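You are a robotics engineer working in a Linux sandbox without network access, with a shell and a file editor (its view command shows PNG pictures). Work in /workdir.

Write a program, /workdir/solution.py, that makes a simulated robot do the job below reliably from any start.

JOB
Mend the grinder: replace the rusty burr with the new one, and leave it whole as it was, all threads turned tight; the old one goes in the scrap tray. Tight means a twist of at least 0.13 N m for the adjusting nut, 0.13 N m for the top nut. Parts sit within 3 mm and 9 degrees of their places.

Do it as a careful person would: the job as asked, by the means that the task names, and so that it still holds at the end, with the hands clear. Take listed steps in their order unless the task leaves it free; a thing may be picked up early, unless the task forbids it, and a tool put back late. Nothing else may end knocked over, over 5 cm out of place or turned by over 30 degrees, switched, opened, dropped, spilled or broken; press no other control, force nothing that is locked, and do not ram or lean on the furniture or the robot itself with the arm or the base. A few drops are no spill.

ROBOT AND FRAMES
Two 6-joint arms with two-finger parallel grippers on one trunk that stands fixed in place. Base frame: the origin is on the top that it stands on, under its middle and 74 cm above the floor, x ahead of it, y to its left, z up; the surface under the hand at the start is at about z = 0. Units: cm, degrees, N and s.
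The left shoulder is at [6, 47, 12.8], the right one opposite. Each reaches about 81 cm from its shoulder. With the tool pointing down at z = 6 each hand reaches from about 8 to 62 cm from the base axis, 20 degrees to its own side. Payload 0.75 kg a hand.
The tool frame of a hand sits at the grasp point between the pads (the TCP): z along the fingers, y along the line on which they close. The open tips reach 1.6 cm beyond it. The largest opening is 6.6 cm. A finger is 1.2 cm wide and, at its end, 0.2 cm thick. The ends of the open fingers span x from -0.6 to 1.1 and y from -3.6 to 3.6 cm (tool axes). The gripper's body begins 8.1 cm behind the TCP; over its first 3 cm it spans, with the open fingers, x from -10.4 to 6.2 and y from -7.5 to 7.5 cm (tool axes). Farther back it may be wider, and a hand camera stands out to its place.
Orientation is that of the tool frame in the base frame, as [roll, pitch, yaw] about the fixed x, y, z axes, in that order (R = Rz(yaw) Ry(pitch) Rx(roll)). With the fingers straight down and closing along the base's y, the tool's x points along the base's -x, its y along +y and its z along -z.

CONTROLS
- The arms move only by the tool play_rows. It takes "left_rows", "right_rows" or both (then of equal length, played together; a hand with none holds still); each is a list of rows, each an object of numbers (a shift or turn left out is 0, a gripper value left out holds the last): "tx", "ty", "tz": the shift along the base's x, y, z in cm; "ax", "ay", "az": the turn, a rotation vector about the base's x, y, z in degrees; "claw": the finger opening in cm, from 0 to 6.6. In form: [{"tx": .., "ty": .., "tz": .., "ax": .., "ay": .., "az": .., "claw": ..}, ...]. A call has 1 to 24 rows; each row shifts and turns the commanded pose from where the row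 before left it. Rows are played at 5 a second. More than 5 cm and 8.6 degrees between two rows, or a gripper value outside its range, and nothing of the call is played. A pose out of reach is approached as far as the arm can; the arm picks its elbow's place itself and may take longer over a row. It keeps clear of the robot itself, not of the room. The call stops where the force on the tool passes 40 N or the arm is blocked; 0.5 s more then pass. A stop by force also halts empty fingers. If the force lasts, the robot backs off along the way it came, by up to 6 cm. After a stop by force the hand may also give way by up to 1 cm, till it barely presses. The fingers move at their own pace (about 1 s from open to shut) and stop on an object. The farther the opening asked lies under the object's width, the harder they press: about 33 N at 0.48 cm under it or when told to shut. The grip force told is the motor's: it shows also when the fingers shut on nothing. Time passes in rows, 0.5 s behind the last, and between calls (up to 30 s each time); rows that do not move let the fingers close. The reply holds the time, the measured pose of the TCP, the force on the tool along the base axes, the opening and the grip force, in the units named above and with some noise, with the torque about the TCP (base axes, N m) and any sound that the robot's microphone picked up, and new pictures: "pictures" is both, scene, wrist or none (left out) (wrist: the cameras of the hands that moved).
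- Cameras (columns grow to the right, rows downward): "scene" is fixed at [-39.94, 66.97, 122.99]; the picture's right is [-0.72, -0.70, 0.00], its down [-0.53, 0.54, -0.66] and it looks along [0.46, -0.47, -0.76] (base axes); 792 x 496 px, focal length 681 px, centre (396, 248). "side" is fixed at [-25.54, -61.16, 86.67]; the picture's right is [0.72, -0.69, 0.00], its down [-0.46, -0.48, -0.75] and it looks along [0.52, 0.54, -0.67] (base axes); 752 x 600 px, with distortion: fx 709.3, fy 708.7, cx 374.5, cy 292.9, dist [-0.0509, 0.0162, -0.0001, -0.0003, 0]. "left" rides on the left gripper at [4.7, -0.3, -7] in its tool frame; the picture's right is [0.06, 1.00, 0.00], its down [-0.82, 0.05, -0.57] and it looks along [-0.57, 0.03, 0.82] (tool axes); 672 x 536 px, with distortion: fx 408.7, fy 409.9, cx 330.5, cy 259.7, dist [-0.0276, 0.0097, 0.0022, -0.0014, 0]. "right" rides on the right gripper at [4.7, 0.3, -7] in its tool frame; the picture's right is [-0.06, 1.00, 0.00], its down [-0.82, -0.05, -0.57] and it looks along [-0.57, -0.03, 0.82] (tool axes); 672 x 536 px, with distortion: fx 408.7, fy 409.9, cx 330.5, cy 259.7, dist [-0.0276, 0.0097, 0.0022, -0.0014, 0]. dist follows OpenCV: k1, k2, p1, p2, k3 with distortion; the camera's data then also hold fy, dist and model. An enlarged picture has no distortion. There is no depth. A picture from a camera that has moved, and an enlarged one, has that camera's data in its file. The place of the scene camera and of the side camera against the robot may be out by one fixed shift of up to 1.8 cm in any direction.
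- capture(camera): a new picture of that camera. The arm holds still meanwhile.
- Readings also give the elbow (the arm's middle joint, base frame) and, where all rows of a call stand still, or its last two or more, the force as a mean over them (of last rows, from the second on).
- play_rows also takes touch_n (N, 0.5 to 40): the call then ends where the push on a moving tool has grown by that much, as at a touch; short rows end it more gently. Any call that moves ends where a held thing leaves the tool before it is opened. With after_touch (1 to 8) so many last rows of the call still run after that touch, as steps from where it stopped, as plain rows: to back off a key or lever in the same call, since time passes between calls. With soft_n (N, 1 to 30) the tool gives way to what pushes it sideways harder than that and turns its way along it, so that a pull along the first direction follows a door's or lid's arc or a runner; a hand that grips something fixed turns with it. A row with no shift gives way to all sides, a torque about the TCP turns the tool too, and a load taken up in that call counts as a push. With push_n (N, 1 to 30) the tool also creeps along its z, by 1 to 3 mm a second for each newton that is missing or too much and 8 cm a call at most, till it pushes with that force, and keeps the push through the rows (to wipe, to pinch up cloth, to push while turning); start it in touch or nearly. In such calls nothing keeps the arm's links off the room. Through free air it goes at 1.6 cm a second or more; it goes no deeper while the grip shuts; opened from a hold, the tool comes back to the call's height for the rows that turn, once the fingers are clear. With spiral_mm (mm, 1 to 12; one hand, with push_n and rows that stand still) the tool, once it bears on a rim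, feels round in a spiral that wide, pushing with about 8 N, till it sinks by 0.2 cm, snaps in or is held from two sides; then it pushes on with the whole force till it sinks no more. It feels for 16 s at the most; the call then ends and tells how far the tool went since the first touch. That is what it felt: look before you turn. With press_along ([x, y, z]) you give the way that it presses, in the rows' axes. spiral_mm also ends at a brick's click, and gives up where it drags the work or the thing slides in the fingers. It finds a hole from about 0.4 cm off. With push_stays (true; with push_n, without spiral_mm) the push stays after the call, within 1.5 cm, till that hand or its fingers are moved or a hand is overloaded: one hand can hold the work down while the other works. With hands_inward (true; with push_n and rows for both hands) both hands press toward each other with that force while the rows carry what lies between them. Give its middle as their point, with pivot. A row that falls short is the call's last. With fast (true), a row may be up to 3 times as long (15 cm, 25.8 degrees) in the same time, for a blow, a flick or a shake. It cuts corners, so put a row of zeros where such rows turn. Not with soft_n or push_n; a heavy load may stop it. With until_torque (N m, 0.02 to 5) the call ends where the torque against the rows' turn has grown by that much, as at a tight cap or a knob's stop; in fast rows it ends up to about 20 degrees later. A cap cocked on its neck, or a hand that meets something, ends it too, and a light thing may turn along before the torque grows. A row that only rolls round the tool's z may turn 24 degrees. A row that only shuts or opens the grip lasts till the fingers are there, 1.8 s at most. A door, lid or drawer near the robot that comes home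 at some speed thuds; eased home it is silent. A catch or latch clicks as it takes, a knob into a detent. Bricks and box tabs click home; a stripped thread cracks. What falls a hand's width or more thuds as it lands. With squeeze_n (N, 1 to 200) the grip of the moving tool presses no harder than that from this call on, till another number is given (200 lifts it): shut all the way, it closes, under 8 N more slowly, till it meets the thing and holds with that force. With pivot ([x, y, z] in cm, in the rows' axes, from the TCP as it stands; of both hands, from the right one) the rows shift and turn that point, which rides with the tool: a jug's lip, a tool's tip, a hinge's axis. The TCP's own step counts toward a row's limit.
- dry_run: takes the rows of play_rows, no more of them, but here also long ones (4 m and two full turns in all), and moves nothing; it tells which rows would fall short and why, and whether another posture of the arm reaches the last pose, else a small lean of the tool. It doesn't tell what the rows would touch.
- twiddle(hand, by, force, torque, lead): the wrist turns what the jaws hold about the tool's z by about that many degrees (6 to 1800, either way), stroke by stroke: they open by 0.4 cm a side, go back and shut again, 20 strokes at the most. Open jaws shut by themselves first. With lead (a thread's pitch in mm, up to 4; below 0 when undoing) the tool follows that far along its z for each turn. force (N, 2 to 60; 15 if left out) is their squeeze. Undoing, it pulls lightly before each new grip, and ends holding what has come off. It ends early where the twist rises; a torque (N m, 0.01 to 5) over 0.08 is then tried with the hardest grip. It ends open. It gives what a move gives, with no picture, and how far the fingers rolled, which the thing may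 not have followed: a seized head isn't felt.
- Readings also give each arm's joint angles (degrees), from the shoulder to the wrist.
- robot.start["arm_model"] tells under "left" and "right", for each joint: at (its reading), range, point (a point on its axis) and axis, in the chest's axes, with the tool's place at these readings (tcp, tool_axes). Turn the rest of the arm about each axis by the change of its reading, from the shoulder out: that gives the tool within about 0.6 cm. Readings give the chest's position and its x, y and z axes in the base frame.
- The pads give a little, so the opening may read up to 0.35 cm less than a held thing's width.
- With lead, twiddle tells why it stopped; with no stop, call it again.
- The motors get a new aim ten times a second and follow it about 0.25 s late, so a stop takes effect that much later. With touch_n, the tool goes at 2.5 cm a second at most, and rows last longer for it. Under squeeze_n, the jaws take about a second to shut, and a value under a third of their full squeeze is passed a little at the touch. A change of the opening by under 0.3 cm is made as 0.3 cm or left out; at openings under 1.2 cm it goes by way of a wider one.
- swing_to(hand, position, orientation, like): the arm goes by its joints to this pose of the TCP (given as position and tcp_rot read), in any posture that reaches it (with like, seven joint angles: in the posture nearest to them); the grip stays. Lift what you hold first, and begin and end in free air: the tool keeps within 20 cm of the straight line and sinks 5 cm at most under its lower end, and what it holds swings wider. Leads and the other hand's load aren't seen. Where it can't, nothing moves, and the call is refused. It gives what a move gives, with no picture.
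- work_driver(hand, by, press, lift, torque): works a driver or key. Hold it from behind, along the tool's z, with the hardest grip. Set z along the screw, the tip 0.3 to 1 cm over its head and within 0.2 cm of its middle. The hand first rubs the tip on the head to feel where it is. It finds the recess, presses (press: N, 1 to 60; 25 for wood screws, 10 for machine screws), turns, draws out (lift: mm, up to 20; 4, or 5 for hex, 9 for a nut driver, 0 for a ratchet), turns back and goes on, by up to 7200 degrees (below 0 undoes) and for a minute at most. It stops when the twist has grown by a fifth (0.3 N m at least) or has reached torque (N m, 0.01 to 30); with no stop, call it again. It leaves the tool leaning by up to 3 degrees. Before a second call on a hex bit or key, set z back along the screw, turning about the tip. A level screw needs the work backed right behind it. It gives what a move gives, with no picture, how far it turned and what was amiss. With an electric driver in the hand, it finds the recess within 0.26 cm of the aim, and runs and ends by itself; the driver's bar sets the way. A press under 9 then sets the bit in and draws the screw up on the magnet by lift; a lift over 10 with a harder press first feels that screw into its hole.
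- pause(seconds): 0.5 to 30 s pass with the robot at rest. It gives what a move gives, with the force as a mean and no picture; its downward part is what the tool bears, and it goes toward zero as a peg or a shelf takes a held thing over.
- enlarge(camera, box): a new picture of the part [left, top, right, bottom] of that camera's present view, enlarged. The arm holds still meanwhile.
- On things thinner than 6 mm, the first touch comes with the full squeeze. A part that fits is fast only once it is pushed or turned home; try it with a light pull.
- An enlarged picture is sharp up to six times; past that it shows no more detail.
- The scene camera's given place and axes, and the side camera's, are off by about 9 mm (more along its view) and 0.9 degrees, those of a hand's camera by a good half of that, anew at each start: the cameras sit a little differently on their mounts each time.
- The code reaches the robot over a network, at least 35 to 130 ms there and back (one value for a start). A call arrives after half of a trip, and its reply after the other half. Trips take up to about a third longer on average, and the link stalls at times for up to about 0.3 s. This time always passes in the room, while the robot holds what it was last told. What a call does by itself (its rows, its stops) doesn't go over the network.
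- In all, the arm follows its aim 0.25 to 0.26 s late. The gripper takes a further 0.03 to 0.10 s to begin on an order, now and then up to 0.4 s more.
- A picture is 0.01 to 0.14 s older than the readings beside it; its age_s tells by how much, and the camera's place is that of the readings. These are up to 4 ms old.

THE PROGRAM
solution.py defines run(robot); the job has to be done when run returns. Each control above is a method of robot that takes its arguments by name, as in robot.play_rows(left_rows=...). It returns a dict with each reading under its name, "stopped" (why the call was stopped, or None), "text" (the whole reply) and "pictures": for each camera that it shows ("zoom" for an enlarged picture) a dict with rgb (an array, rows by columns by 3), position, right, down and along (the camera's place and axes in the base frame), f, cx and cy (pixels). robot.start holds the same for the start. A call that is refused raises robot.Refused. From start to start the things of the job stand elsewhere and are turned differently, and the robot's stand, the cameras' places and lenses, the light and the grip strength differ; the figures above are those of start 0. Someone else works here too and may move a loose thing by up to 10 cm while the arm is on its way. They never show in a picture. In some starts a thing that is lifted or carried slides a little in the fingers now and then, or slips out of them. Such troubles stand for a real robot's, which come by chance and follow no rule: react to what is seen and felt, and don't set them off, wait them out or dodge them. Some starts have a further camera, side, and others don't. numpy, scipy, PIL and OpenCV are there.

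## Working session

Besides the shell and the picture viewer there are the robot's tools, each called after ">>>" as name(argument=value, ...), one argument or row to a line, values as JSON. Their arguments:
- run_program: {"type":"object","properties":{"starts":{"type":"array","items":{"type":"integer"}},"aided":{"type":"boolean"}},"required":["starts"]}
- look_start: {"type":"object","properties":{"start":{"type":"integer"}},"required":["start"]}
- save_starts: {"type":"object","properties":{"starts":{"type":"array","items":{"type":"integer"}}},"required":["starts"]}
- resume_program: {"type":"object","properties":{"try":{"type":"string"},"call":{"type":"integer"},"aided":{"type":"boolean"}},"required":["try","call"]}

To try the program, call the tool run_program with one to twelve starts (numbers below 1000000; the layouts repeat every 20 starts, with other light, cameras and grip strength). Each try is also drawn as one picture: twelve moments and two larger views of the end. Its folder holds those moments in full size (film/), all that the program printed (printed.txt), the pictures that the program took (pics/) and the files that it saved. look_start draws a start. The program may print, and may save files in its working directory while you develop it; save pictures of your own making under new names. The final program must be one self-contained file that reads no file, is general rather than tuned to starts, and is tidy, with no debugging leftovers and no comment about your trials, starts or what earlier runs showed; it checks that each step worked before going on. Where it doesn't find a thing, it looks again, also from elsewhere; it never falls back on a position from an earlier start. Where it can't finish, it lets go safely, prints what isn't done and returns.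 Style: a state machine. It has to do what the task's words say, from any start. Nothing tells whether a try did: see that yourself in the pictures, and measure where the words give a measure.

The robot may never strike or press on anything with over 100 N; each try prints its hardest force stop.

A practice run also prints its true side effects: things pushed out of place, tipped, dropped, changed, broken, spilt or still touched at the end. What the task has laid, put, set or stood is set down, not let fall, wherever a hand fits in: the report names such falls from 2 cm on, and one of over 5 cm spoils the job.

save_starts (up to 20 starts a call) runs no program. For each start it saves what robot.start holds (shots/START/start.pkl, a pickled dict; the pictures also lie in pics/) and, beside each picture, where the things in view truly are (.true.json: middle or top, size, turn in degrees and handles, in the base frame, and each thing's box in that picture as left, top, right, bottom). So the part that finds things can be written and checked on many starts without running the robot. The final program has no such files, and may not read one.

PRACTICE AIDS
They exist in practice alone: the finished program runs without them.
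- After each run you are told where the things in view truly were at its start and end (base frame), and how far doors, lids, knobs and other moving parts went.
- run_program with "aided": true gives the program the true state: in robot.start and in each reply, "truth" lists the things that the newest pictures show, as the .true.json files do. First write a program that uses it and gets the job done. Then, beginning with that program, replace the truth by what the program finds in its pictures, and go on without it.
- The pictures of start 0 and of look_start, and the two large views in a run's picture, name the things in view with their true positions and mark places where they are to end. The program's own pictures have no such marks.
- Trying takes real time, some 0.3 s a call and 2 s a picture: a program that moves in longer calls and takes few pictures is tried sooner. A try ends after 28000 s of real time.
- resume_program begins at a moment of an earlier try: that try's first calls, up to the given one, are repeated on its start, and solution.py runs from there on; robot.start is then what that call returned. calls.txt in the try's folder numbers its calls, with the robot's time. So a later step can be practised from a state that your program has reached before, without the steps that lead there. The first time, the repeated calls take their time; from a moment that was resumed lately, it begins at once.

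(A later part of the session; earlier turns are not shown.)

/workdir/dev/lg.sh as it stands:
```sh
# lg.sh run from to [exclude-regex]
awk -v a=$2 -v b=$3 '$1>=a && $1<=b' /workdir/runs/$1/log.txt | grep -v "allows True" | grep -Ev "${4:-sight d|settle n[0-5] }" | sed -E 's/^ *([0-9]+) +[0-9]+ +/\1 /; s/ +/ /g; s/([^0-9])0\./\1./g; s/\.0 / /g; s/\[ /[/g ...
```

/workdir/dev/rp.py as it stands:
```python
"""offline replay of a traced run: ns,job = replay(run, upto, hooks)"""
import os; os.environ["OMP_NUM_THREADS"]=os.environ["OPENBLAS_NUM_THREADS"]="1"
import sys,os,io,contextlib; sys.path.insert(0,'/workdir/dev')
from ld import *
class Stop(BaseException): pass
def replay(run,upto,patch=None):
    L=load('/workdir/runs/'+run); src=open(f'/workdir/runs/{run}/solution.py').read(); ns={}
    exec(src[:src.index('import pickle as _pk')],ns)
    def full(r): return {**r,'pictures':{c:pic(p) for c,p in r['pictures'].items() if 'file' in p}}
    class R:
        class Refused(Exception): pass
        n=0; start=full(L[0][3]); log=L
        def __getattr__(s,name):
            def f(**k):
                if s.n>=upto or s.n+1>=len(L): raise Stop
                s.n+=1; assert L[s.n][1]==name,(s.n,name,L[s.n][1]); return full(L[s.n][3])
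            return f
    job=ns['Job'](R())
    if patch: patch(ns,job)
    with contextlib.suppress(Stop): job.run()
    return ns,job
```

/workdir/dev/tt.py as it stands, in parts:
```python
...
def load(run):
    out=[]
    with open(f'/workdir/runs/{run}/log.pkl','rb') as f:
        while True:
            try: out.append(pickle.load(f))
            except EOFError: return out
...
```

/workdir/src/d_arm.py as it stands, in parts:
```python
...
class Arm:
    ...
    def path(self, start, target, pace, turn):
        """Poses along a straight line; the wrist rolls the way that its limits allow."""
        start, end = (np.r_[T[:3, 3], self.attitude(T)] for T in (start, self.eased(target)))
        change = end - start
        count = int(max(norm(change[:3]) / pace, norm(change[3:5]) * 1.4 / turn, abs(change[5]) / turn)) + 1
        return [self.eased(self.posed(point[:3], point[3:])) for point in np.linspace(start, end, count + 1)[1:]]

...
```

```bash
cd /workdir && bash dev/lg.sh 024_start108 100 3000 "sight d|settle n[0-5] |creep|calib|measure" | head -150; cat runs/024_start108/printed.txt | head -30
```

```text
100 spot burr r36 roll 0 [16.33 -8.94 .] y14 t d[.44 1.94 . 25.29] T[[15.3, -9.2] z y-166 t0] 1.00/44
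100 roll 0
100 == pick_up burr
105 spot burr r2 roll 0 [16.06 -9.01 .15] y15 t d[-.28 . .15 1.34] T[[15.3, -9.2] z y-166 t0] .94/147
110 spot burr r2 roll 0 [16.01 -8.99 .11] y15 t d[-.04 .03 -.04 .06] T[[15.3, -9.2] z y-166 t0] .92/173
121 settle n11 [.07 . .49] 
122 close w2.41 g34 F[-1.5 -3. -.4] roll 4 
124 hold d[-.02 .07 -.03 .39 -.28 .03] on [6.87 -18.87 2.76] y108 t.2 T[[15.4, -9.3] z2.6 y-166 t1] .65/143 .66/144
124 -- pick_up right grinder [35.27 -3.13 267.08] T[[34.2, -3.6] z y-94 t0] 
130 ## dropped burr [14. -14.] tilt 50
130 == search burr
134 spot burr r36 roll 0 [16.61 -8.09 -.01] y20 t d[1.63 3.27 -.01 16.56] T[[15.6, -8.4] z y-164 t0] 1.00/44
134 roll 0
134 == pick_up burr
139 spot burr r2 roll 0 [16.37 -8.17 .17] y17 t d[-.25 .01 .17 -2.93] T[[15.6, -8.4] z y-164 t0] .93/142
144 spot burr r2 roll 0 [16.28 -8.17 .11] y17 t d[-.08 .03 -.05 -.03] T[[15.6, -8.4] z y-164 t0] .94/172
149 close w2.37 g34 F[.9 1.6 -.3] roll 7 
151 hold d[.04 .05 -.05 .58 -.33 -.18] on [6.13 -18.69 2.89] y110 t.5 T[[15.6, -8.6] z2.8 y-164 t0] .66/144 .66/143
151 -- pick_up right grinder [35.27 -3.13 267.08] T[[34.2, -3.6] z y-94 t0] 
151 == park burr
156 hold d[.01 -. -. -.03 -.11 .13] on [15.46 -12.78 4.56] y93 t.2 T[[20.8, -18.2] z4.4 y179 t1] .62/144 .62/144
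169 spot burr r2 roll None [22.01 -18.03 .08] y-1 t d[-.02 -.08 .04 -.11] T[[21.1, -18.3] z y178 t0] .94/148
169 -- park right grinder [35.27 -3.13 267.08] T[[34.2, -3.6] z y-94 t0] 
169 ## OK burr T[[21.1, -18.3] z y178 t0]
169 ## next top nut
169 == unscrew top nut
183 gauge top nut 17.26 T[[34.5, -3.6] z17.4 y-94 t0] .77/71 .77/71
189 settle n6 [.03 .06 .29] 
191 gauge top nut 17.32 T[[34.5, -3.6] z17.4 y-94 t0] .85/73 .85/73
196 close w2.33 g33 F[5.7 7.7 5.1] roll -160 
201 gauge top nut 17.39 T[[34.5, -3.6] z17.5 y-135 t0] .78/74 .78/74
206 close w2.41 g33 F[1.7 1.7 .3] roll -160 
211 gauge top nut 17.45 T[[34.5, -3.6] z17.6 y-175 t0] .73/74 .73/74
214 close w2.41 g33 F[-2.6 -3.4 -.1] roll -160 
219 gauge top nut 17.57 T[[34.5, -3.6] z17.7 y143 t0] .72/76 .72/76
226 settle n7 [.03 .16 .63] 
227 close w2.37 g33 F[5.1 8.4 2.6] roll -160 
232 gauge top nut 17.63 T[[34.5, -3.6] z17.7 y104 t0] .79/70 .79/70
238 settle n6 [.03 .02 .26] 
239 close w2.41 g33 F[4.4 7.6 3.9] roll -160 
244 gauge top nut 17.77 T[[34.5, -3.6] z17.8 y63 t0] .75/76 .75/76
250 close w2.37 g32 F[1.6 3.4 1.] roll -160 
255 gauge top nut 17.85 T[[34.5, -3.6] z17.9 y23 t0] .86/70 .86/70
256 close w2.33 g33 F[2. 3.2 1.9] roll -160 
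261 gauge top nut 17.90 T[[34.5, -3.6] z18 y-17 t0] .71/72 .71/72
268 settle n7 [.09 .04 .49] 
269 close w2.41 g33 F[-2.7 -5. .1] roll -161 
274 gauge top nut 17.88 T[[34.5, -3.6] z18 y-59 t0] .69/65 .81/64
279 close w2.37 g33 F[-5.2 -6.6 .3] roll -160 
280 == recover top nut
287 -- recover right grinder [35.19 -3.19 267.45] T[[34.1, -3.7] z y-93 t0] 
287 == take_stock top nut
292 gauge top nut 17.83 T[[34.4, -3.7] z18 y-76 t0] .88/40 .88/40
292 -- take_stock right grinder [35.24 -3.26 268.17] T[[34.1, -3.7] z y-93 t0] 
292 == unscrew top nut
301 gauge top nut 17.88 T[[34.4, -3.7] z18 y-76 t0] .82/74 .82/74
311 settle n10 [.06 .11 .24] 
313 gauge top nut 17.88 T[[34.4, -3.7] z18 y-76 t0] .76/70 .76/70
316 close w2.41 g34 F[1.5 2.7 1.4] roll -160 
321 gauge top nut 17.93 T[[34.4, -3.7] z18 y-112 t0] .73/63 .73/63
323 close w2.41 g33 F[5.8 9. 3.5] roll -160 
324 == recover top nut
330 -- recover right grinder [35.16 -3.31 268.57] T[[34.4, -4.3] z y-84 t0] 
330 == take_stock top nut
335 gauge top nut 17.88 T[[34.7, -4.3] z18 y-110 t0] .87/39 .87/39
335 -- take_stock right grinder [35.48 -3.92 276.96] T[[34.4, -4.3] z y-84 t0] 
335 == unscrew top nut
344 gauge top nut 17.85 T[[34.7, -4.3] z18 y-110 t0] .83/72 .83/72
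354 settle n10 [.04 .11 .44] 
356 gauge top nut 17.93 T[[34.7, -4.3] z18 y-110 t0] .75/71 .75/71
358 close w2.41 g33 F[1.7 2.2 1.4] roll -160 
363 gauge top nut 17.91 T[[34.7, -4.3] z18 y-148 t0] .75/67 .75/67
366 close w2.41 g33 F[1.6 2.8 -.7] roll -160 
370 -- unscrew right grinder [35.47 -3.94 277.03] T[[34.4, -4.3] z y-84 t0] 
370 == lift_off top nut
380 gauge top nut 17.91 T[[34.7, -4.3] z18 y172 t0] .77/74 .77/74
390 settle n10 [.12 .1 .46] 
391 close w2.37 g34 F[2.2 3.5 .] roll 75 
394 rise -.02 T[[34.4, -4.3] z y-84 t0] T[[34.4, -4.4] z19 y172 t0] .86/228
397 rise -.02 T[[34.4, -4.3] z y-84 t0] T[[34.4, -4.5] z20 y172 t0] .89/218
398 hold d[-.02 -.1 -.02 -.06 .29 .22] on [.14 -.36 19.91] y1 t.6 T[[34.4, -4.5] z20 y172 t0] .77/52
398 -- lift_off right grinder [35.46 -3.98 277.04] T[[34.4, -4.3] z y-84 t0] 
404 ## dropped top nut [8. -16.] tilt 61
404 == search top nut
408 spot top nut r36 roll 90 [6.19 -21.73 -.03] y-177 t d[6.31 3.56 -.03 -42.06] T[[5.0, -21.7] z-.1 y4 t90] .86/21
408 roll 90
408 == pick_up top nut
413 spot top nut r2 roll 90 [5.88 -21.64 -.12] y-175 t d[.3 -.11 -.09 2.02] T[[5.0, -21.7] z-.1 y4 t90] .98/47
421 spot top nut r2 roll 90 [5.83 -21.64 .02] y-175 t d[.05 -.01 .14 .08] T[[5.0, -21.7] z-.1 y4 t90] .91/76
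422 close w2.41 g33 F[-.6 .4 1.9] roll 7 
423 hold d[. . -. -. -. .] on [14.94 -31.57 3.94] y-92 t89.9 T[[5.0, -21.8] z2.5 y4 t90] 
423 -- pick_up right grinder [35.46 -3.98 277.04] T[[34.4, -4.3] z y-84 t0] 
424 allows False [8. -16. 11.38] 
425 allows False [8. -16. 12.36] 
431 ## dropped top nut [8. -16.] tilt 127
431 == search top nut
435 spot top nut r36 roll 0 [6.74 -11.91 -.05] y19 t d[.19 2.34 -.05 .02] T[[5.7, -12.0] z y-152 t0] 1.00/20
435 roll 0
435 == pick_up top nut
440 spot top nut r2 roll 0 [6.49 -11.89 -.14] y19 t d[-.22 .1 -.09 .73] T[[5.7, -12.0] z y-152 t0] .89/53
446 settle n6 [.09 .13 .7] 
451 spot top nut r2 roll 0 [6.48 -11.84 -.04] y23 t d[.01 .04 .1 3.66] T[[5.7, -12.0] z y-152 t0] .75/77
453 close w2.37 g33 F[-1.4 -1.6 3.2] roll -17 
455 hold d[-.27 .27 -.04 .09 -.4 .14] on [4.29 -29.96 2.73] y106 t.8 T[[5.5, -12.1] z2.8 y-156 t1] .80/51
455 -- pick_up right grinder [35.46 -3.98 277.04] T[[34.4, -4.3] z y-84 t0] 
459 == recover top nut
466 -- recover right grinder [35.46 -3.98 277.04] T[[34.4, -4.3] z y-84 t0] 
466 == take_stock top nut
472 gauge crank 16.05 T[[35.1, -8.7] z15.2 y-84 t6] .87/75 .87/75
472 -- take_stock left grinder [35.47 -3.88 277.03] T[[34.4, -4.3] z y-84 t0] 
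479 ## dropped top nut [8. -16.] tilt 59
479 == search top nut
483 spot top nut r36 roll 90 [7.28 -17.07 -.03] y4 t d[-1.44 -1.82 -.03 -21.13] T[[6.1, -17.2] z-.5 y-177 t90] .95/20
483 roll 90
483 == pick_up top nut
490 spot top nut r2 roll 90 [6.84 -17.39 -.04] y3 t d[-.46 -.29 -.01 -.67] T[[6.1, -17.2] z-.5 y-177 t90] .96/56
497 spot top nut r2 roll 90 [6.82 -17.31 .03] y3 t d[-.01 .07 .07 .09] T[[6.1, -17.2] z-.5 y-177 t90] .93/76
511 settle n14 [.07 .46 .24] 
511 -- pick_up left Trouble('the left hand does not come to its place') grinder [35.47 -3.88 277.03] T[[34.4, -4.3] z y-84 t0] 
511 == recover crank
536 -- recover left grinder [35.47 -3.88 277.03] T[[34.4, -4.3] z y-84 t0] 
536 == take_stock crank
542 gauge crank 16.13 T[[35.1, -8.7] z15.2 y-84 t6] .89/151 .89/151
542 -- take_stock right grinder [35.45 -3.91 276.95] T[[34.4, -4.3] z y-84 t0] 
542 == pick_up top nut
542 -- pick_up right Trouble('no hand can get at the top nut') grinder [35.45 -3.91 276.95] T[[34.4, -4.3] z y-84 t0] 
542 == recover crank
544 -- recover right grinder [35.45 -3.91 276.95] T[[34.4, -4.3] z y-84 t0] 
544 == take_stock crank
549 gauge crank 16.13 T[[35.1, -8.7] z15.2 y-84 t6] .93/123 .93/123
549 -- take_stock right grinder [35.49 -3.95 277.12] T[[34.4, -4.3] z y-84 t0] 
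549 == search top nut
553 spot top nut r36 roll 90 [7.23 -16.83 -.01] y6 t d[.43 .46 -.04 2.63] T[[6.1, -17.2] z-.5 y-177 t90] .88/17
553 roll 90
553 == pick_up top nut
559 spot top nut r2 roll 90 [6.77 -17.42 -.04] y3 t d[-.52 -.54 -.02 -2.7] T[[6.1, -17.2] z-.5 y-177 t90] .98/56
568 spot top nut r2 roll 90 [6.74 -17.37 -.04] y3 t d[-.02 .05 . -.39] T[[6.1, -17.2] z-.5 y-177 t90] .96/69
572 close w2.41 g33 F[-.7 4.8 .] roll 4 
573 hold d[. -. . . . .] on [8.67 -30.06 3.3] y86 t89.7 T[[6.9, -17.7] z-.3 y179 t94] 
573 -- pick_up left Trouble('the top nut is not held as it should be') grinder [35.49 -3.95 277.12] T[[34.4, -4.3] z y-84 t0] 
573 == recover top nut
595 -- recover left grinder [35.49 -3.95 277.12] T[[34.4, -4.3] z y-84 t0] 
595 == take_stock crank
601 gauge crank 16.05 T[[35.1, -8.7] z15.2 y-84 t6] .91/105 .91/105
601 -- take_stock right grinder [35.43 -4. 277.16] T[[34.4, -4.3] z y-84 t0] 
601 == search top nut
605 spot top nut r36 roll 90 [8.19 -17.24 -.03] y1 t d[1.41 -1.09 -.03 -1.44] T[[7.0, -17.5] z-.2 y180 t90] .95/19
605 roll 90
605 == pick_up top nut
605 -- pick_up right Trouble('no hand can get at the top nut') grinder [35.43 -4. 277.16] T[[34.4, -4.3] z y-84 t0] 
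Trouble: the burr is not where it was.
Trouble: the right arm did not get through (stopped in row 7 (right hand): the held thing left the tool; the commanded pose is now the measured one).
Trouble: the right arm did not get through (stopped in row 7 (right hand): the held thing left the tool; the commanded pose is now the measured one).
Trouble: the right arm did not get through (out of reach).
Trouble: the left hand does not come to its place.
Trouble: no hand can get at the top nut.
Trouble: the top nut is not held as it should be.
Trouble: no hand can get at the top nut.
Trouble: no hand can get at the top nut.
Trouble: no hand can get at the top nut.
Trouble: no hand can get at the top nut.
Trouble: no hand can get at the top nut.
Trouble: no hand can get at the top nut.
The grinder is whole with its new burr, both nuts are tight, and the rusty burr is in the tray.
```

```bash
cd /workdir && cat dev/tt.py; python - <<'P'
import sys; sys.path.insert(0,'dev')
from tt import load
import numpy as np
L=load('024_start108')
for i in list(range(277,290))+list(range(320,333)):
    r=L[i]
    rep=r[3]
    a=r[2]
    rows=a.get('right_rows') if isinstance(a,dict) else None
    s=''
    if rows: s='rows %d sum %s claw %s'%(len(rows),np.round([sum(x.get(k,0) for x in rows) for k in('tx','ty','tz','ax','ay','az')],2),rows[-1].get('claw'))
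    t={t['name']:t for t in rep.get('truth') or []}
    g=[(n,np.round(v['centre'],2).tolist(),v.get('turn_deg',v.get('turn'))) for n,v in t.items() if 'nut' in n and 'top' in n or 'grinder' in n]
    print(i,r[1],s,rep.get('right_position'),rep.get('right_tcp_rot'),'F',rep.get('right_wrist_force'),'M',rep.get('right_moment'),rep.get('right_opening'),rep.get('stopped'),g)
P
```

```text
# truth timeline: python dev/tt.py RUN name [from to]
import pickle,sys,numpy as np
def load(run):
    out=[]
    with open(f'/workdir/runs/{run}/log.pkl','rb') as f:
        while True:
            try: out.append(pickle.load(f))
            except EOFError: return out
if __name__=='__main__':
    L=load(sys.argv[1]); name=sys.argv[2]; a,b=(int(sys.argv[3]),int(sys.argv[4])) if len(sys.argv)>3 else (0,1e9)
    last=None
    for n,c,kw,r in L:
        if a<=n<=b and r.get('truth') and c in('capture','enlarge','start'):
            T={t['name']:t for t in r['truth']}
            if name in T:
                t=T[name]; g=T.get('grinder')
                s=(t.get('centre'),t.get('foot_top_z'),t['yaw'],t.get('tilt'),g and g['yaw'])
                if s!=last: print(n,*s)
                last=s
277 play_rows rows 1 sum [-0.24  0.27  0.52  0.67 -0.58  0.38] claw None [35.12, -4.85, 20.09] [-178.0, 2.9, 75.1] F [-4.1, -5.8, -3.2] M [0.14, -0.01, 0.01] 3.89 None [('grinder', [34.2, -3.6, 9.3], None), ('grinder crank', [34.1, -7.9, 17.7], None), ('top nut', [34.5, -3.6, 19.0], None)]
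278 play_rows rows 1 sum [-0.14  0.2  -0.27 -0.26  0.09  0.28] claw None [34.88, -4.69, 20.09] [-178.1, 2.8, 75.4] F [-2.2, -2.3, -0.2] M [-0.07, 0.11, 0.04] 3.89 None [('grinder', [34.2, -3.6, 9.3], None), ('grinder crank', [34.1, -7.9, 17.7], None), ('top nut', [34.5, -3.6, 19.0], None)]
279 play_rows rows 1 sum [0 0 0 0 0 0] claw 0.0 [34.93, -4.7, 20.08] [-178.2, 2.9, 75.3] F [-5.2, -6.6, 0.3] M [0.09, -0.04, 0.02] 2.37 None [('grinder', [34.2, -3.6, 9.3], None), ('grinder crank', [34.1, -7.9, 17.7], None), ('top nut', [34.5, -3.6, 19.0], None)]
280 play_rows rows 15 sum [ 1.5000e-01 -1.7000e-01  4.7000e-01  8.0700e+00  5.8000e+00  3.1981e+02] claw None [33.31, -3.67, 20.12] [-178.3, -3.3, -169.3] F [0.3, 1.5, 1.5] M [-0.08, 0.09, 0.0] 0.0 stopped in row 7 (right hand): the held thing left the tool; the commanded pose is now the measured one [('grinder', [34.1, -3.7, 9.3], None), ('grinder crank', [34.2, -8.0, 17.7], None), ('top nut', [34.4, -3.7, 19.0], None)]
281 swing_to  [33.28, -3.62, 20.02] [-178.2, -3.4, -169.2] F [-1.9, -0.9, 3.1] M [0.04, -0.03, 0.03] 0.0 None [('grinder', [34.1, -3.7, 9.3], None), ('grinder crank', [34.2, -8.0, 17.7], None), ('top nut', [34.4, -3.7, 19.0], None)]
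282 play_rows rows 1 sum [0 0 0 0 0 0] claw 4.2 [33.15, -3.6, 19.54] [-177.7, -4.2, -169.2] F [-3.5, -5.7, -2.4] M [0.1, -0.06, -0.01] 4.25 None [('grinder', [34.1, -3.7, 9.3], None), ('grinder crank', [34.2, -8.0, 17.7], None), ('top nut', [34.4, -3.7, 19.0], None)]
283 play_rows rows 1 sum [-0.05  0.07 -0.03 -0.87  0.68  0.12] claw None [33.14, -3.68, 19.32] [-177.0, -4.8, -169.3] F [-5.0, -7.4, -2.5] M [0.1, -0.08, -0.02] 4.25 None [('grinder', [34.1, -3.7, 9.3], None), ('grinder crank', [34.2, -8.0, 17.7], None), ('top nut', [34.4, -3.7, 19.0], None)]
284 play_rows rows 1 sum [-0.29  0.02  1.98  2.43 -1.49  0.23] claw None [33.18, -3.65, 19.73] [-177.4, -4.5, -169.2] F [0.5, 1.0, -0.7] M [-0.04, 0.03, 0.03] 4.25 None [('grinder', [34.1, -3.7, 9.3], None), ('grinder crank', [34.2, -8.0, 17.7], None), ('top nut', [34.4, -3.7, 19.0], None)]
285 play_rows rows 1 sum [ 0.06  0.1   0.91  1.59 -0.95  0.  ] claw None [33.27, -3.45, 20.67] [-178.9, -3.1, -169.1] F [2.0, 3.2, -1.7] M [-0.09, 0.02, -0.02] 4.25 None [('grinder', [34.1, -3.7, 9.3], None), ('grinder crank', [34.2, -8.0, 17.7], None), ('top nut', [34.4, -3.7, 19.0], None)]
286 play_rows rows 1 sum [ 0.04 -0.12  0.92  1.01 -0.61 -0.1 ] claw None [33.28, -3.37, 21.62] [-179.9, -2.2, -169.1] F [1.2, 1.0, -2.9] M [0.12, -0.04, 0.01] 4.25 None [('grinder', [34.1, -3.7, 9.3], None), ('grinder crank', [34.2, -8.0, 17.7], None), ('top nut', [34.4, -3.7, 19.0], None)]
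287 play_rows rows 1 sum [-0.01 -0.05  0.61  1.05 -0.62 -0.09] claw None [33.27, -3.39, 22.62] [179.0, -1.1, -169.0] F [4.6, 8.4, 3.3] M [-0.12, 0.11, 0.01] 4.25 None [('grinder', [34.1, -3.7, 9.3], None), ('grinder crank', [34.2, -8.0, 17.7], None), ('top nut', [34.4, -3.7, 19.0], None)]
288 dry_run rows 2 sum [ -3.14  -0.12   3.55   2.51   1.18 -21.09] claw None None None F None M None None None [('grinder', [34.1, -3.7, 9.3], None), ('grinder crank', [34.2, -8.0, 17.7], None), ('top nut', [34.4, -3.7, 19.0], None)]
289 play_rows rows 2 sum [ 0.16  0.23  2.1   3.75 -2.26 -0.08] claw None [33.48, -3.14, 24.28] [176.2, 1.5, -169.2] F [2.9, 4.4, 0.9] M [-0.08, 0.05, 0.04] 4.25 None [('grinder', [34.1, -3.7, 9.3], None), ('grinder crank', [34.2, -8.0, 17.7], None), ('top nut', [34.4, -3.7, 19.0], None)]
320 play_rows rows 15 sum [-0.0000e+00 -3.0000e-02  4.5000e-01 -1.0480e+01 -1.1100e+00 -3.1992e+02] claw None [34.89, -4.75, 21.08] [-177.6, 2.2, 75.5] F [0.0, 0.1, -1.0] M [0.12, -0.05, 0.0] 3.89 None [('grinder', [34.1, -3.7, 9.3], None), ('grinder crank', [34.2, -8.0, 17.7], None), ('top nut', [34.4, -3.7, 19.0], None)]
321 capture  None None F None M None None None [('grinder', [34.1, -3.7, 9.3], None), ('grinder crank', [34.2, -8.0, 17.7], None), ('top nut', [34.4, -3.7, 19.0], None)]
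322 play_rows rows 1 sum [-0.13  0.02 -0.35 -0.13 -0.77  0.25] claw None [34.87, -4.74, 20.1] [-178.0, 2.8, 75.4] F [6.2, 7.8, 3.1] M [-0.05, 0.07, -0.01] 3.89 None [('grinder', [34.1, -3.7, 9.3], None), ('grinder crank', [34.2, -8.0, 17.7], None), ('top nut', [34.4, -3.7, 19.0], None)]
323 play_rows rows 1 sum [0 0 0 0 0 0] claw 0.0 [34.89, -4.76, 20.1] [-178.3, 2.7, 75.3] F [5.8, 9.0, 3.5] M [-0.08, 0.11, 0.0] 2.41 None [('grinder', [34.1, -3.7, 9.3], None), ('grinder crank', [34.2, -8.0, 17.7], None), ('top nut', [34.4, -3.7, 19.0], None)]
324 play_rows rows 15 sum [ 1.0000e-01 -0.0000e+00 -3.2000e-01  7.4500e+00  3.4500e+00  3.1993e+02] claw None [34.01, -4.32, 20.52] [-179.3, -2.9, -157.5] F [1.4, 3.4, 2.2] M [-0.07, 0.05, 0.02] 0.0 stopped in row 7 (right hand): the held thing left the tool; the commanded pose is now the measured one [('grinder', [34.4, -4.3, 9.3], None), ('grinder crank', [35.1, -8.7, 17.7], None), ('top nut', [34.7, -4.3, 19.0], None)]
325 swing_to  [33.94, -4.27, 20.36] [-179.2, -3.0, -157.4] F [-0.9, -0.5, 3.4] M [-0.02, 0.0, 0.01] 0.0 None [('grinder', [34.4, -4.3, 9.3], None), ('grinder crank', [35.1, -8.7, 17.7], None), ('top nut', [34.7, -4.3, 19.0], None)]
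326 play_rows rows 1 sum [0 0 0 0 0 0] claw 4.2 [32.7, -3.48, 20.31] [-179.6, -3.6, -156.0] F [-4.1, -1.4, 2.3] M [0.1, -0.03, -0.03] 4.14 None [('grinder', [34.4, -4.3, 9.3], None), ('grinder crank', [35.1, -8.7, 17.7], None), ('top nut', [34.7, -4.3, 19.0], None)]
327 play_rows rows 1 sum [-1.15  0.82  0.39 -0.55  0.92  1.52] claw None [32.69, -3.52, 20.3] [-178.6, -4.8, -156.0] F [-5.1, -7.1, -2.7] M [0.06, -0.04, 0.01] 4.18 None [('grinder', [34.4, -4.3, 9.3], None), ('grinder crank', [35.1, -8.7, 17.7], None), ('top nut', [34.7, -4.3, 19.0], None)]
328 play_rows rows 1 sum [-0.07  0.02  2.01  2.71 -1.7  -0.01] claw None [32.82, -3.32, 20.61] [-179.4, -3.8, -155.9] F [3.5, 5.7, 1.2] M [-0.09, 0.07, 0.01] 4.18 None [('grinder', [34.4, -4.3, 9.3], None), ('grinder crank', [35.1, -8.7, 17.7], None), ('top nut', [34.7, -4.3, 19.0], None)]
329 play_rows rows 1 sum [-0.1  -0.1   0.95  1.05 -0.6   0.04] claw None [32.75, -3.37, 21.7] [179.7, -2.5, -155.9] F [3.3, 4.5, 1.4] M [0.01, 0.03, 0.02] 4.18 None [('grinder', [34.4, -4.3, 9.3], None), ('grinder crank', [35.1, -8.7, 17.7], None), ('top nut', [34.7, -4.3, 19.0], None)]
330 play_rows rows 1 sum [ 0.02  0.1   0.94  1.97 -1.17 -0.04] claw None [32.81, -3.35, 22.62] [178.5, -0.6, -156.0] F [4.8, 6.6, 1.9] M [-0.05, 0.09, 0.02] 4.18 None [('grinder', [34.4, -4.3, 9.3], None), ('grinder crank', [35.1, -8.7, 17.7], None), ('top nut', [34.7, -4.3, 19.0], None)]
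331 dry_run rows 3 sum [  5.1   -5.47   3.54  -6.01 -11.95 104.85] claw None None None F None M None None None [('grinder', [34.4, -4.3, 9.3], None), ('grinder crank', [35.1, -8.7, 17.7], None), ('top nut', [34.7, -4.3, 19.0], None)]
332 play_rows rows 2 sum [-0.02 -0.02  1.92  2.66 -1.49 -0.19] claw None [32.83, -3.26, 24.36] [176.8, 1.6, -156.0] F [1.2, 1.2, -2.0] M [0.05, -0.08, 0.0] 4.18 None [('grinder', [34.4, -4.3, 9.3], None), ('grinder crank', [35.1, -8.7, 17.7], None), ('top nut', [34.7, -4.3, 19.0], None)]
```

```bash
cd /workdir && cp solution.py dev/sol_024.py && cat dev/harv.py dev/cs.py dev/rec.py; ls dev; head -c 600 runs/024_start101/calls.txt; ls runs/024_start101
```

```text
# python dev/harv.py RUN : replays and saves every spot / measure_hold / gauge case
import sys,pickle; sys.path.insert(0,'/workdir/dev')
from rp import *
run=sys.argv[1]; cases=[]
def patch(ns,job):
    S=ns['Scene']; R=job.robot
    def truth(name):
        N={'cover':'hopper cover','collar':'locking collar','crank':'grinder crank','tray':'boxmill scrap'}
        for t in R.log[R.n][3].get('truth') or []:
            if t['name']==N.get(name,name): return t
    f=S.spot
    def spot(s,name,shot,reach,sup):
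        c=dict(kind='spot',run=run,n=R.n,name=name,camera=shot.camera,front=[([tuple(x) for x in a],b) for a,b in shot.front],last=s.lying[name],reach=reach,truth=truth(name),side=shot.arm.side,grinder=s.grinder,stack=dict(s.stack))
        c['ok']=f(s,name,shot,reach,sup); c['pose']=s.lying[name]; cases.append(c); return c['ok']
    S.spot=spot
    g=S.measure_hold
    def mh(s,arm,closely=False):
        c=dict(kind='hold',run=run,n=R.n+1,name=s.held,mount=arm.mount,hold=arm.hold,opening=arm.opening,closely=closely,tool=arm.pose,side=arm.side)
        g(s,arm,closely); c.update(after=arm.hold,truth=truth(s.held)); cases.append(c)
    S.measure_hold=mh
try: replay(run,10**6,patch)
except AssertionError as e: print('diverged',e)
pickle.dump(cases,open(f'/workdir/v/cases_{run}.pkl','wb')); print(run,len(cases))
import os; os.environ["OMP_NUM_THREADS"]=os.environ["OPENBLAS_NUM_THREADS"]="1"
import sys,pickle,glob; sys.path.insert(0,'/workdir/dev')
from gm import *
_L={}
def log(run):
    if run not in _L: _L[run]=load('/workdir/runs/'+run)
    return _L[run]
def cases(pat='*'):
    out=[]
    for f in sorted(glob.glob(f'/workdir/v/cases_{pat}.pkl')): out+=pickle.load(open(f,'rb'))
    for c in out:
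        if 'front' in c: c['front']=[([Solid(*x) for x in a],b) for a,b in c['front']]
    return out
def view(c,dn=0):
    L=log(c['run']); n=c['n']+dn
    while not L[n][3]['pictures']: n-=1
    return View(pic(list(L[n][3]['pictures'].values())[0]))
import pickle as _pk, time as _time
class Rec:
    """dev wrapper: logs every call and reply"""
    def __init__(s, robot):
        s._r=robot; s.Refused=robot.Refused; s.start=robot.start; s.log=[]; s.n=0
        s._add('start',{},robot.start)
    def _add(s,name,kw,r):
        q={k:v for k,v in r.items() if k!='pictures'}
        q['pictures']={c:{k:v for k,v in p.items() if k!='rgb'} for c,p in (r.get('pictures') or {}).items()}
        s.log.append((s.n,name,kw,q))
        with open('log.pkl','ab') as f: _pk.dump(s.log[-1],f)
    def __getattr__(s,name):
        f=getattr(s._r,name)
        def g(**kw):
            s.n+=1
            t0=_time.time(); r=f(**kw); r['real']=_time.time()-t0; s._add(name,kw,r); return r
        return g
allmock.sh
base0.py
base1.py
base2.py
base3.py
build.sh
cs.py
dr.py
e1.py
e10.py
e11.py
e12.py
e13.py
e14.py
e2.py
e3.py
e4.py
e5.py
e6.py
e7.py
e8.py
e9.py
e_drop.py
fing.py
fing2.py
fric.py
fric2.py
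g.pkl
gm.py
h.py
harv.py
kin.py
ld.py
lg.sh
mk.sh
mock.py
ms.sh
plot.py
poses.pkl
pv.py
rec.py
rp.py
shape.py
shape2.py
sheet.py
sol_022.py
sol_024.py
src_023
sub.py
t1.py
t10.py
t11.py
t2.py
t3.py
t4.py
t5.py
t6.py
t7.py
t8.py
t9.py
trace.py
tt.py
vw.py
1 4.7 s play_rows
2 4.8 s capture
3 7.4 s play_rows
4 7.5 s capture
5 10.1 s play_rows
6 10.2 s capture
7 14.4 s play_rows
8 14.4 s capture
9 17.3 s play_rows
10 17.3 s capture
11 20.0 s play_rows
12 20.0 s capture
13 21.1 s play_rows
14 23.7 s play_rows
15 23.8 s dry_run
16 26.8 s play_rows
17 26.8 s capture
18 28.4 s dry_run
19 29.8 s play_rows
20 29.9 s capture
21 30.1 s dry_run
22 32.2 s play_rows
23 32.4 s capture
24 33.7 s play_rows
25 37.8 s play_rows
26 37.9 s dry_run
27 40.5 s play_rows
28 40.5 s capture
29 40.7 s dry_run
30 43.5 s play_rows
31 43.6 s capture
32 43.8 s dry_run
33 48.8calls.txt
film
film.png
log.pkl
log.txt
pics
printed.txt
solution.py
```

```bash
cd /workdir && for s in 101 107 109 113; do echo == $s; grep -E "spot|dropped|NOT FOUND" runs/024_start$s/log.txt | grep -E "t(8|9)[0-9]|dropped|NOT" | sed -E 's/ +/ /g' | cut -c1-150 | head -24; done
```

```text
== 101
 60 106 ## dropped burr [34. 32.] tilt 59
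 89 162 ## dropped burr [34. 32.] tilt 61
 93 166 spot burr r36 False roll 0 [36.45 30.69 0. ] y66 t0.0 d[ 0. -0. 0. -0.] T[[33.2, 32.7] z-0.7 y-120.0 t99] 0.43/34
 96 191 spot burr r36 False roll 0 [36.45 30.69 0. ] y66 t0.0 d[ 0. -0. 0. -0.] T[[33.2, 32.7] z-0.7 y-120.0 t99] 0.63/23
 100 215 spot burr r36 True roll 98 [56.34 37.69 -0.04] y159 t0.0 d[ 14.36 -15.45 -0.04 92.35] T[[33.2, 32.7] z-0.7 y-120.0 t99] 0.87/19
 123 262 spot burr r2 False roll 98 [56.34 37.69 -0.04] y159 t0.0 d[ 0. -0. 0. 0.] T[[33.2, 32.7] z-0.7 y-120.0 t99] 0.36/78
 123 262 spot burr r12 False roll 98 [56.34 37.69 -0.04] y159 t0.0 d[ 0. -0. 0. 0.] T[[33.2, 32.7] z-0.7 y-120.0 t99] 0.71/46
 153 319 spot burr r36 False roll 0 [56.34 37.69 -0.04] y159 t0.0 d[ 0. -0. 0. 0.] T[[33.2, 32.7] z-0.7 y-120.0 t99] 0.65/21
 156 336 spot burr r36 False roll 0 [56.34 37.69 -0.04] y159 t0.0 d[ 0. -0. 0. 0.] T[[33.2, 32.7] z-0.7 y-120.0 t99] 0.60/39
 159 356 spot burr r36 False roll 0 [56.34 37.69 -0.04] y159 t0.0 d[ 0. -0. 0. 0.] T[[33.2, 32.7] z-0.7 y-120.0 t99] 0.71/18
 159 356 ## NOT FOUND burr T[[33.2, 32.7] z-0.7 y-120.0 t99]
 163 378 spot burr r36 False roll 0 [56.34 37.69 -0.04] y159 t0.0 d[ 0. -0. 0. 0.] T[[33.2, 32.7] z-0.7 y-120.0 t99] -
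 168 414 spot burr r36 False roll 0 [56.34 37.69 -0.04] y159 t0.0 d[ 0. -0. 0. 0.] T[[33.2, 32.7] z-0.7 y-120.0 t99] 0.71/54
 173 452 spot burr r36 False roll 0 [56.34 37.69 -0.04] y159 t0.0 d[ 0. -0. 0. 0.] T[[33.2, 32.7] z-0.7 y-120.0 t99] -
 279 620 ## dropped top nut [34. 32.] tilt 67
 283 625 spot top nut r36 False roll 0 [35.25 31.58 0. ] y-3 t0.0 d[-0. 0. 0. -0.] T[[27.6, 36.9] z-0.3 y56.0 t90] 0.82/22
 286 642 spot top nut r36 False roll 0 [35.25 31.58 0. ] y-3 t0.0 d[-0. 0. 0. -0.] T[[27.6, 36.9] z-0.3 y56.0 t90] 0.57/14
 290 655 spot top nut r36 False roll 0 [35.25 31.58 0. ] y-3 t0.0 d[-0. 0. 0. -0.] T[[27.6, 36.9] z-0.3 y56.0 t90] 0.75/20
 290 655 ## NOT FOUND top nut T[[27.6, 36.9] z-0.3 y56.0 t90]
 294 668 spot top nut r36 False roll 0 [35.25 31.58 0. ] y-3 t0.0 d[-0. 0. 0. -0.] T[[27.6, 36.9] z-0.3 y56.0 t90] 0.79/28
 299 701 spot top nut r36 False roll 0 [35.25 31.58 0. ] y-3 t0.0 d[-0. 0. 0. -0.] T[[27.6, 36.9] z-0.3 y56.0 t90] 1.00/33
 304 740 spot top nut r36 False roll 0 [35.25 31.58 0. ] y-3 t0.0 d[-0. 0. 0. -0.] T[[27.6, 36.9] z-0.3 y56.0 t90] 0.97/32
 338 807 ## dropped crank [34. 32.] tilt 70
 343 815 spot crank r36 False roll 0 [35.86 31.36 0. ] y66 t0.0 d[ 0. 0. 0. -0.] T[[36.6, 33.2] z-0.2 y96.0 t86] 0.68/76
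== 107
 57 122 ## dropped burr [ 8. -20.] tilt 58
== 109
== 113
 62 118 ## dropped burr [20. 18.] tilt 68
 68 132 spot burr r36 False roll 0 [20.04 22.18 0. ] y8 t0.0 d[0. 0. 0. 0.] T[[18.9, 18.3] z-1.2 y168.0 t99] 0.80/19
 71 158 spot burr r36 False roll 0 [20.04 22.18 0. ] y8 t0.0 d[0. 0. 0. 0.] T[[18.9, 18.3] z-1.2 y168.0 t99] 0.61/23
 75 182 spot burr r36 False roll 0 [20.04 22.18 0. ] y8 t0.0 d[0. 0. 0. 0.] T[[18.9, 18.3] z-1.2 y168.0 t99] 0.65/20
 75 182 ## NOT FOUND burr T[[18.9, 18.3] z-1.2 y168.0 t99]
 79 203 spot burr r36 False roll 0 [20.04 22.18 0. ] y8 t0.0 d[0. 0. 0. 0.] T[[18.9, 18.3] z-1.2 y168.0 t99] 0.91/44
 84 239 spot burr r36 False roll 0 [20.04 22.18 0. ] y8 t0.0 d[0. 0. 0. 0.] T[[18.9, 18.3] z-1.2 y168.0 t99] 0.42/43
 89 278 spot burr r36 False roll 0 [20.04 22.18 0. ] y8 t0.0 d[0. 0. 0. 0.] T[[18.9, 18.3] z-1.2 y168.0 t99] 0.62/23
 193 448 ## dropped top nut [20. 18.] tilt 69
 206 488 ## NOT FOUND top nut T[[79.7, -58.8] z-0.7 y-156.0 t53]
 259 554 ## dropped crank [20. 18.] tilt 56
 266 568 spot crank r36 False roll 0 [20.57 19.61 0. ] y149 t0.0 d[ 0. -0. 0. -0.] T[[20.7, 25.7] z-0.2 y-170.0 t86] -
 269 602 spot crank r36 False roll 0 [20.57 19.61 0. ] y149 t0.0 d[ 0. -0. 0. -0.] T[[20.7, 25.7] z-0.2 y-170.0 t86] 0.84/68
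 273 636 spot crank r36 False roll 0 [20.57 19.61 0. ] y149 t0.0 d[ 0. -0. 0. -0.] T[[20.7, 25.7] z-0.2 y-170.0 t86] -
 273 636 ## NOT FOUND crank T[[20.7, 25.7] z-0.2 y-170.0 t86]
 277 670 spot crank r36 False roll 0 [20.57 19.61 0. ] y149 t0.0 d[ 0. -0. 0. -0.] T[[20.7, 25.7] z-0.2 y-170.0 t86] 0.80/107
 282 706 spot crank r36 False roll 0 [20.57 19.61 0. ] y149 t0.0 d[ 0. -0. 0. -0.] T[[20.7, 25.7] z-0.2 y-170.0 t86] 0.76/123
 287 744 spot crank r36 False roll 0 [20.57 19.61 0. ] y149 t0.0 d[ 0. -0. 0. -0.] T[[20.7, 25.7] z-0.2 y-170.0 t86] 0.71/111
```

```bash
cd /workdir && cat dev/rp.py dev/pv.py dev/gm.py | head -90; python dev/pv.py 4 400 024_start101:166 024_start101:168 024_start101:283 024_start101:299 024_start113:68 024_start113:79 024_start113:84 024_start113:89 024_start113:269 024_start113:277 024_start113:282 024_start101:100
```

```text
"""offline replay of a traced run: ns,job = replay(run, upto, hooks)"""
import os; os.environ["OMP_NUM_THREADS"]=os.environ["OPENBLAS_NUM_THREADS"]="1"
import sys,os,io,contextlib; sys.path.insert(0,'/workdir/dev')
from ld import *
class Stop(BaseException): pass
def replay(run,upto,patch=None):
    L=load('/workdir/runs/'+run); src=open(f'/workdir/runs/{run}/solution.py').read(); ns={}
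    exec(src[:src.index('import pickle as _pk')],ns)
    def full(r): return {**r,'pictures':{c:pic(p) for c,p in r['pictures'].items() if 'file' in p}}
    class R:
        class Refused(Exception): pass
        n=0; start=full(L[0][3]); log=L
        def __getattr__(s,name):
            def f(**k):
                if s.n>=upto or s.n+1>=len(L): raise Stop
                s.n+=1; assert L[s.n][1]==name,(s.n,name,L[s.n][1]); return full(L[s.n][3])
            return f
    job=ns['Job'](R())
    if patch: patch(ns,job)
    with contextlib.suppress(Stop): job.run()
    return ns,job
# python dev/pv.py cols w run:n ...
import sys; sys.path.insert(0,'/workdir/dev')
from gm import *
ims=[];C={}
for a in sys.argv[3:]:
    run,n=a.split(':'); L=C.setdefault(run,None) or load('/workdir/runs/'+run); C[run]=L
    p=list(L[int(n)][3]['pictures'].values())[0]; ims.append(draw(View(pic(p)),None))
sheet(ims,int(sys.argv[1]),int(sys.argv[2]))
import sys; sys.path.insert(0,'/workdir/dev')
from ld import *
for f in ('a_geom','b_model','c_vision'): exec(open(f'/workdir/src/{f}.py').read())
def draw(view,bodies,k=1.0,fit=None,gamma=.7):
    im=cv2.resize((255*(view.rgb.clip(0,255)/255)**gamma).astype(np.uint8),None,fx=k,fy=k,interpolation=cv2.INTER_CUBIC)
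    if bodies:
        o=Outline(view,bodies)
        for p in o.pixels: cv2.circle(im,tuple(np.round(((p+.5)*k-.5)*8).astype(int).tolist()),6,(0,255,255),-1,cv2.LINE_AA,3)
    for f in ([] if fit is None else fit if isinstance(fit,list) else [fit]):
      if f.outline is not None:
        for p,h in zip(f.outline.pixels,f.hit): cv2.circle(im,tuple(np.round(((p+.5)*k-.5)*8).astype(int).tolist()),7,(0,255,0) if h else (255,0,255),-1,cv2.LINE_AA,3)
    return im
def sheet(ims,cols,w,out='/workdir/v/a.jpg',asp=.8):
    o=[]
    for im in ims:
        h=int(w*asp); s=min(w/im.shape[1],h/im.shape[0]); im=cv2.resize(im,None,fx=s,fy=s,interpolation=cv2.INTER_AREA)
        c=np.zeros((h,w,3),np.uint8); c[:im.shape[0],:im.shape[1]]=im[:h,:w]; o.append(c)
    while len(o)%cols: o.append(o[0]*0)
    cv2.imwrite(out,np.vstack([np.hstack(o[j:j+cols]) for j in range(0,len(o),cols)])[:,:,::-1],[1,90])
G0=dict(bw=6.8,bz0=.25,bz1=.7,xw=5.75,tw=6.5,tz0=6.4,tz1=6.8,hr=5.0,hz=9.7,cr=5.0,cz1=10.6,c2r=3.9,c2z=11.8,ar=2.06,nr=1.23,nz=18.7,kx=8.4,ky=0,kr=1.2,kz0=18.6,kz1=19.4,hub=1.25)
def gmodel(g):
    g=type('G',(),g)
    return [Solid('foot','wood',block((g.bw,g.bz0),(g.bw,g.bz1),corner=.25)),
            Solid('box','wood',block((g.xw,.9),(g.xw,6.2)),0),
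            Solid('plate','wood',block((g.tw,g.tz0),(g.tw,g.tz1),corner=.25)),
            Solid('hopper','iron',lathe((2.8,7.2),(g.hr,g.hz),(g.hr,10.3))),
            Solid('cover','red',lathe((g.cr,10.3),(g.cr,g.cz1),(g.c2r,g.c2z),(1.3,12.7))),
            Solid('hub','red',lathe((g.hub,12.6),(g.hub,14)),0),
            Solid('adj','brass',lathe((g.ar,14),(g.ar,15.1))),
            Solid('collar','blue',lathe((1.4,15.1),(1.4,16))),
            Solid('crankhub','iron',lathe((1.3,16),(1.3,17.4))),
            Solid('top','brass',lathe((g.nr,17.4),(g.nr,g.nz),(.9,19.15),(.4,19.38))),
            Solid('knob','wood',lathe((.6,16.8),(g.kr,g.kz0),(g.kr,g.kz1),(.7,19.85),at=(g.kx,g.ky)))]
if __name__=='__main__':
    ims=[]
    for run,ns in(('004_start5',(51,52)),('004_start3',(53,54))):
        L=load('/workdir/runs/'+run); T={t['name']:t for t in L[0][3]['truth']}; c=T['top nut']
        W=upright(*c['centre'][:2],0,c['yaw'])
        for n in ns:
            v=View(pic(L[n][3]['pictures']['zoom'])); m=gmodel(G0)
            P=inv(v.read)@W
            red=(v.rgb[...,0]>2.2*v.rgb[...,1])&(v.rgb[...,0]>90); nn,lab,st,cen=cv2.connectedComponentsWithStats(red.astype(np.uint8)); 
            if n in(51,53):
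                u=cen[1+st[1:,4].argmax()]; q=apply(P,[0,0,11.2]); d=(u-v.project(q))*q[2]/v.f; P=frame((*d,0))@P
                f=Fit(v,m,P,[1,1,1,.5,.5,1],25); P0=f.pose
            else: f=Fit(v,m,P0,[.1,.1,.1,.1,.1,.1],6)
            print(f.support,twist_of(inv(P)@f.pose)); ims.append(draw(v,None,1,f))
    sheet(ims,2,792,asp=.7)Traceback (most recent call last):
  File "/workdir/dev/pv.py", line 7, in <module>
    p=list(L[int(n)][3]['pictures'].values())[0]; ims.append(draw(View(pic(p)),None))
      ~~~~~~~~~~~~~~~~~~~~~~~~~~~~~~~~~~~~~~~^^^
IndexError: list index out of range
```

```bash
cd /workdir && python dev/pv.py 4 440 024_start101:93 024_start101:168 024_start101:283 024_start101:299 024_start113:68 024_start113:79 024_start113:84 024_start113:89 024_start113:269 024_start113:277 024_start113:282 024_start101:100
```

```text
(no output)
```

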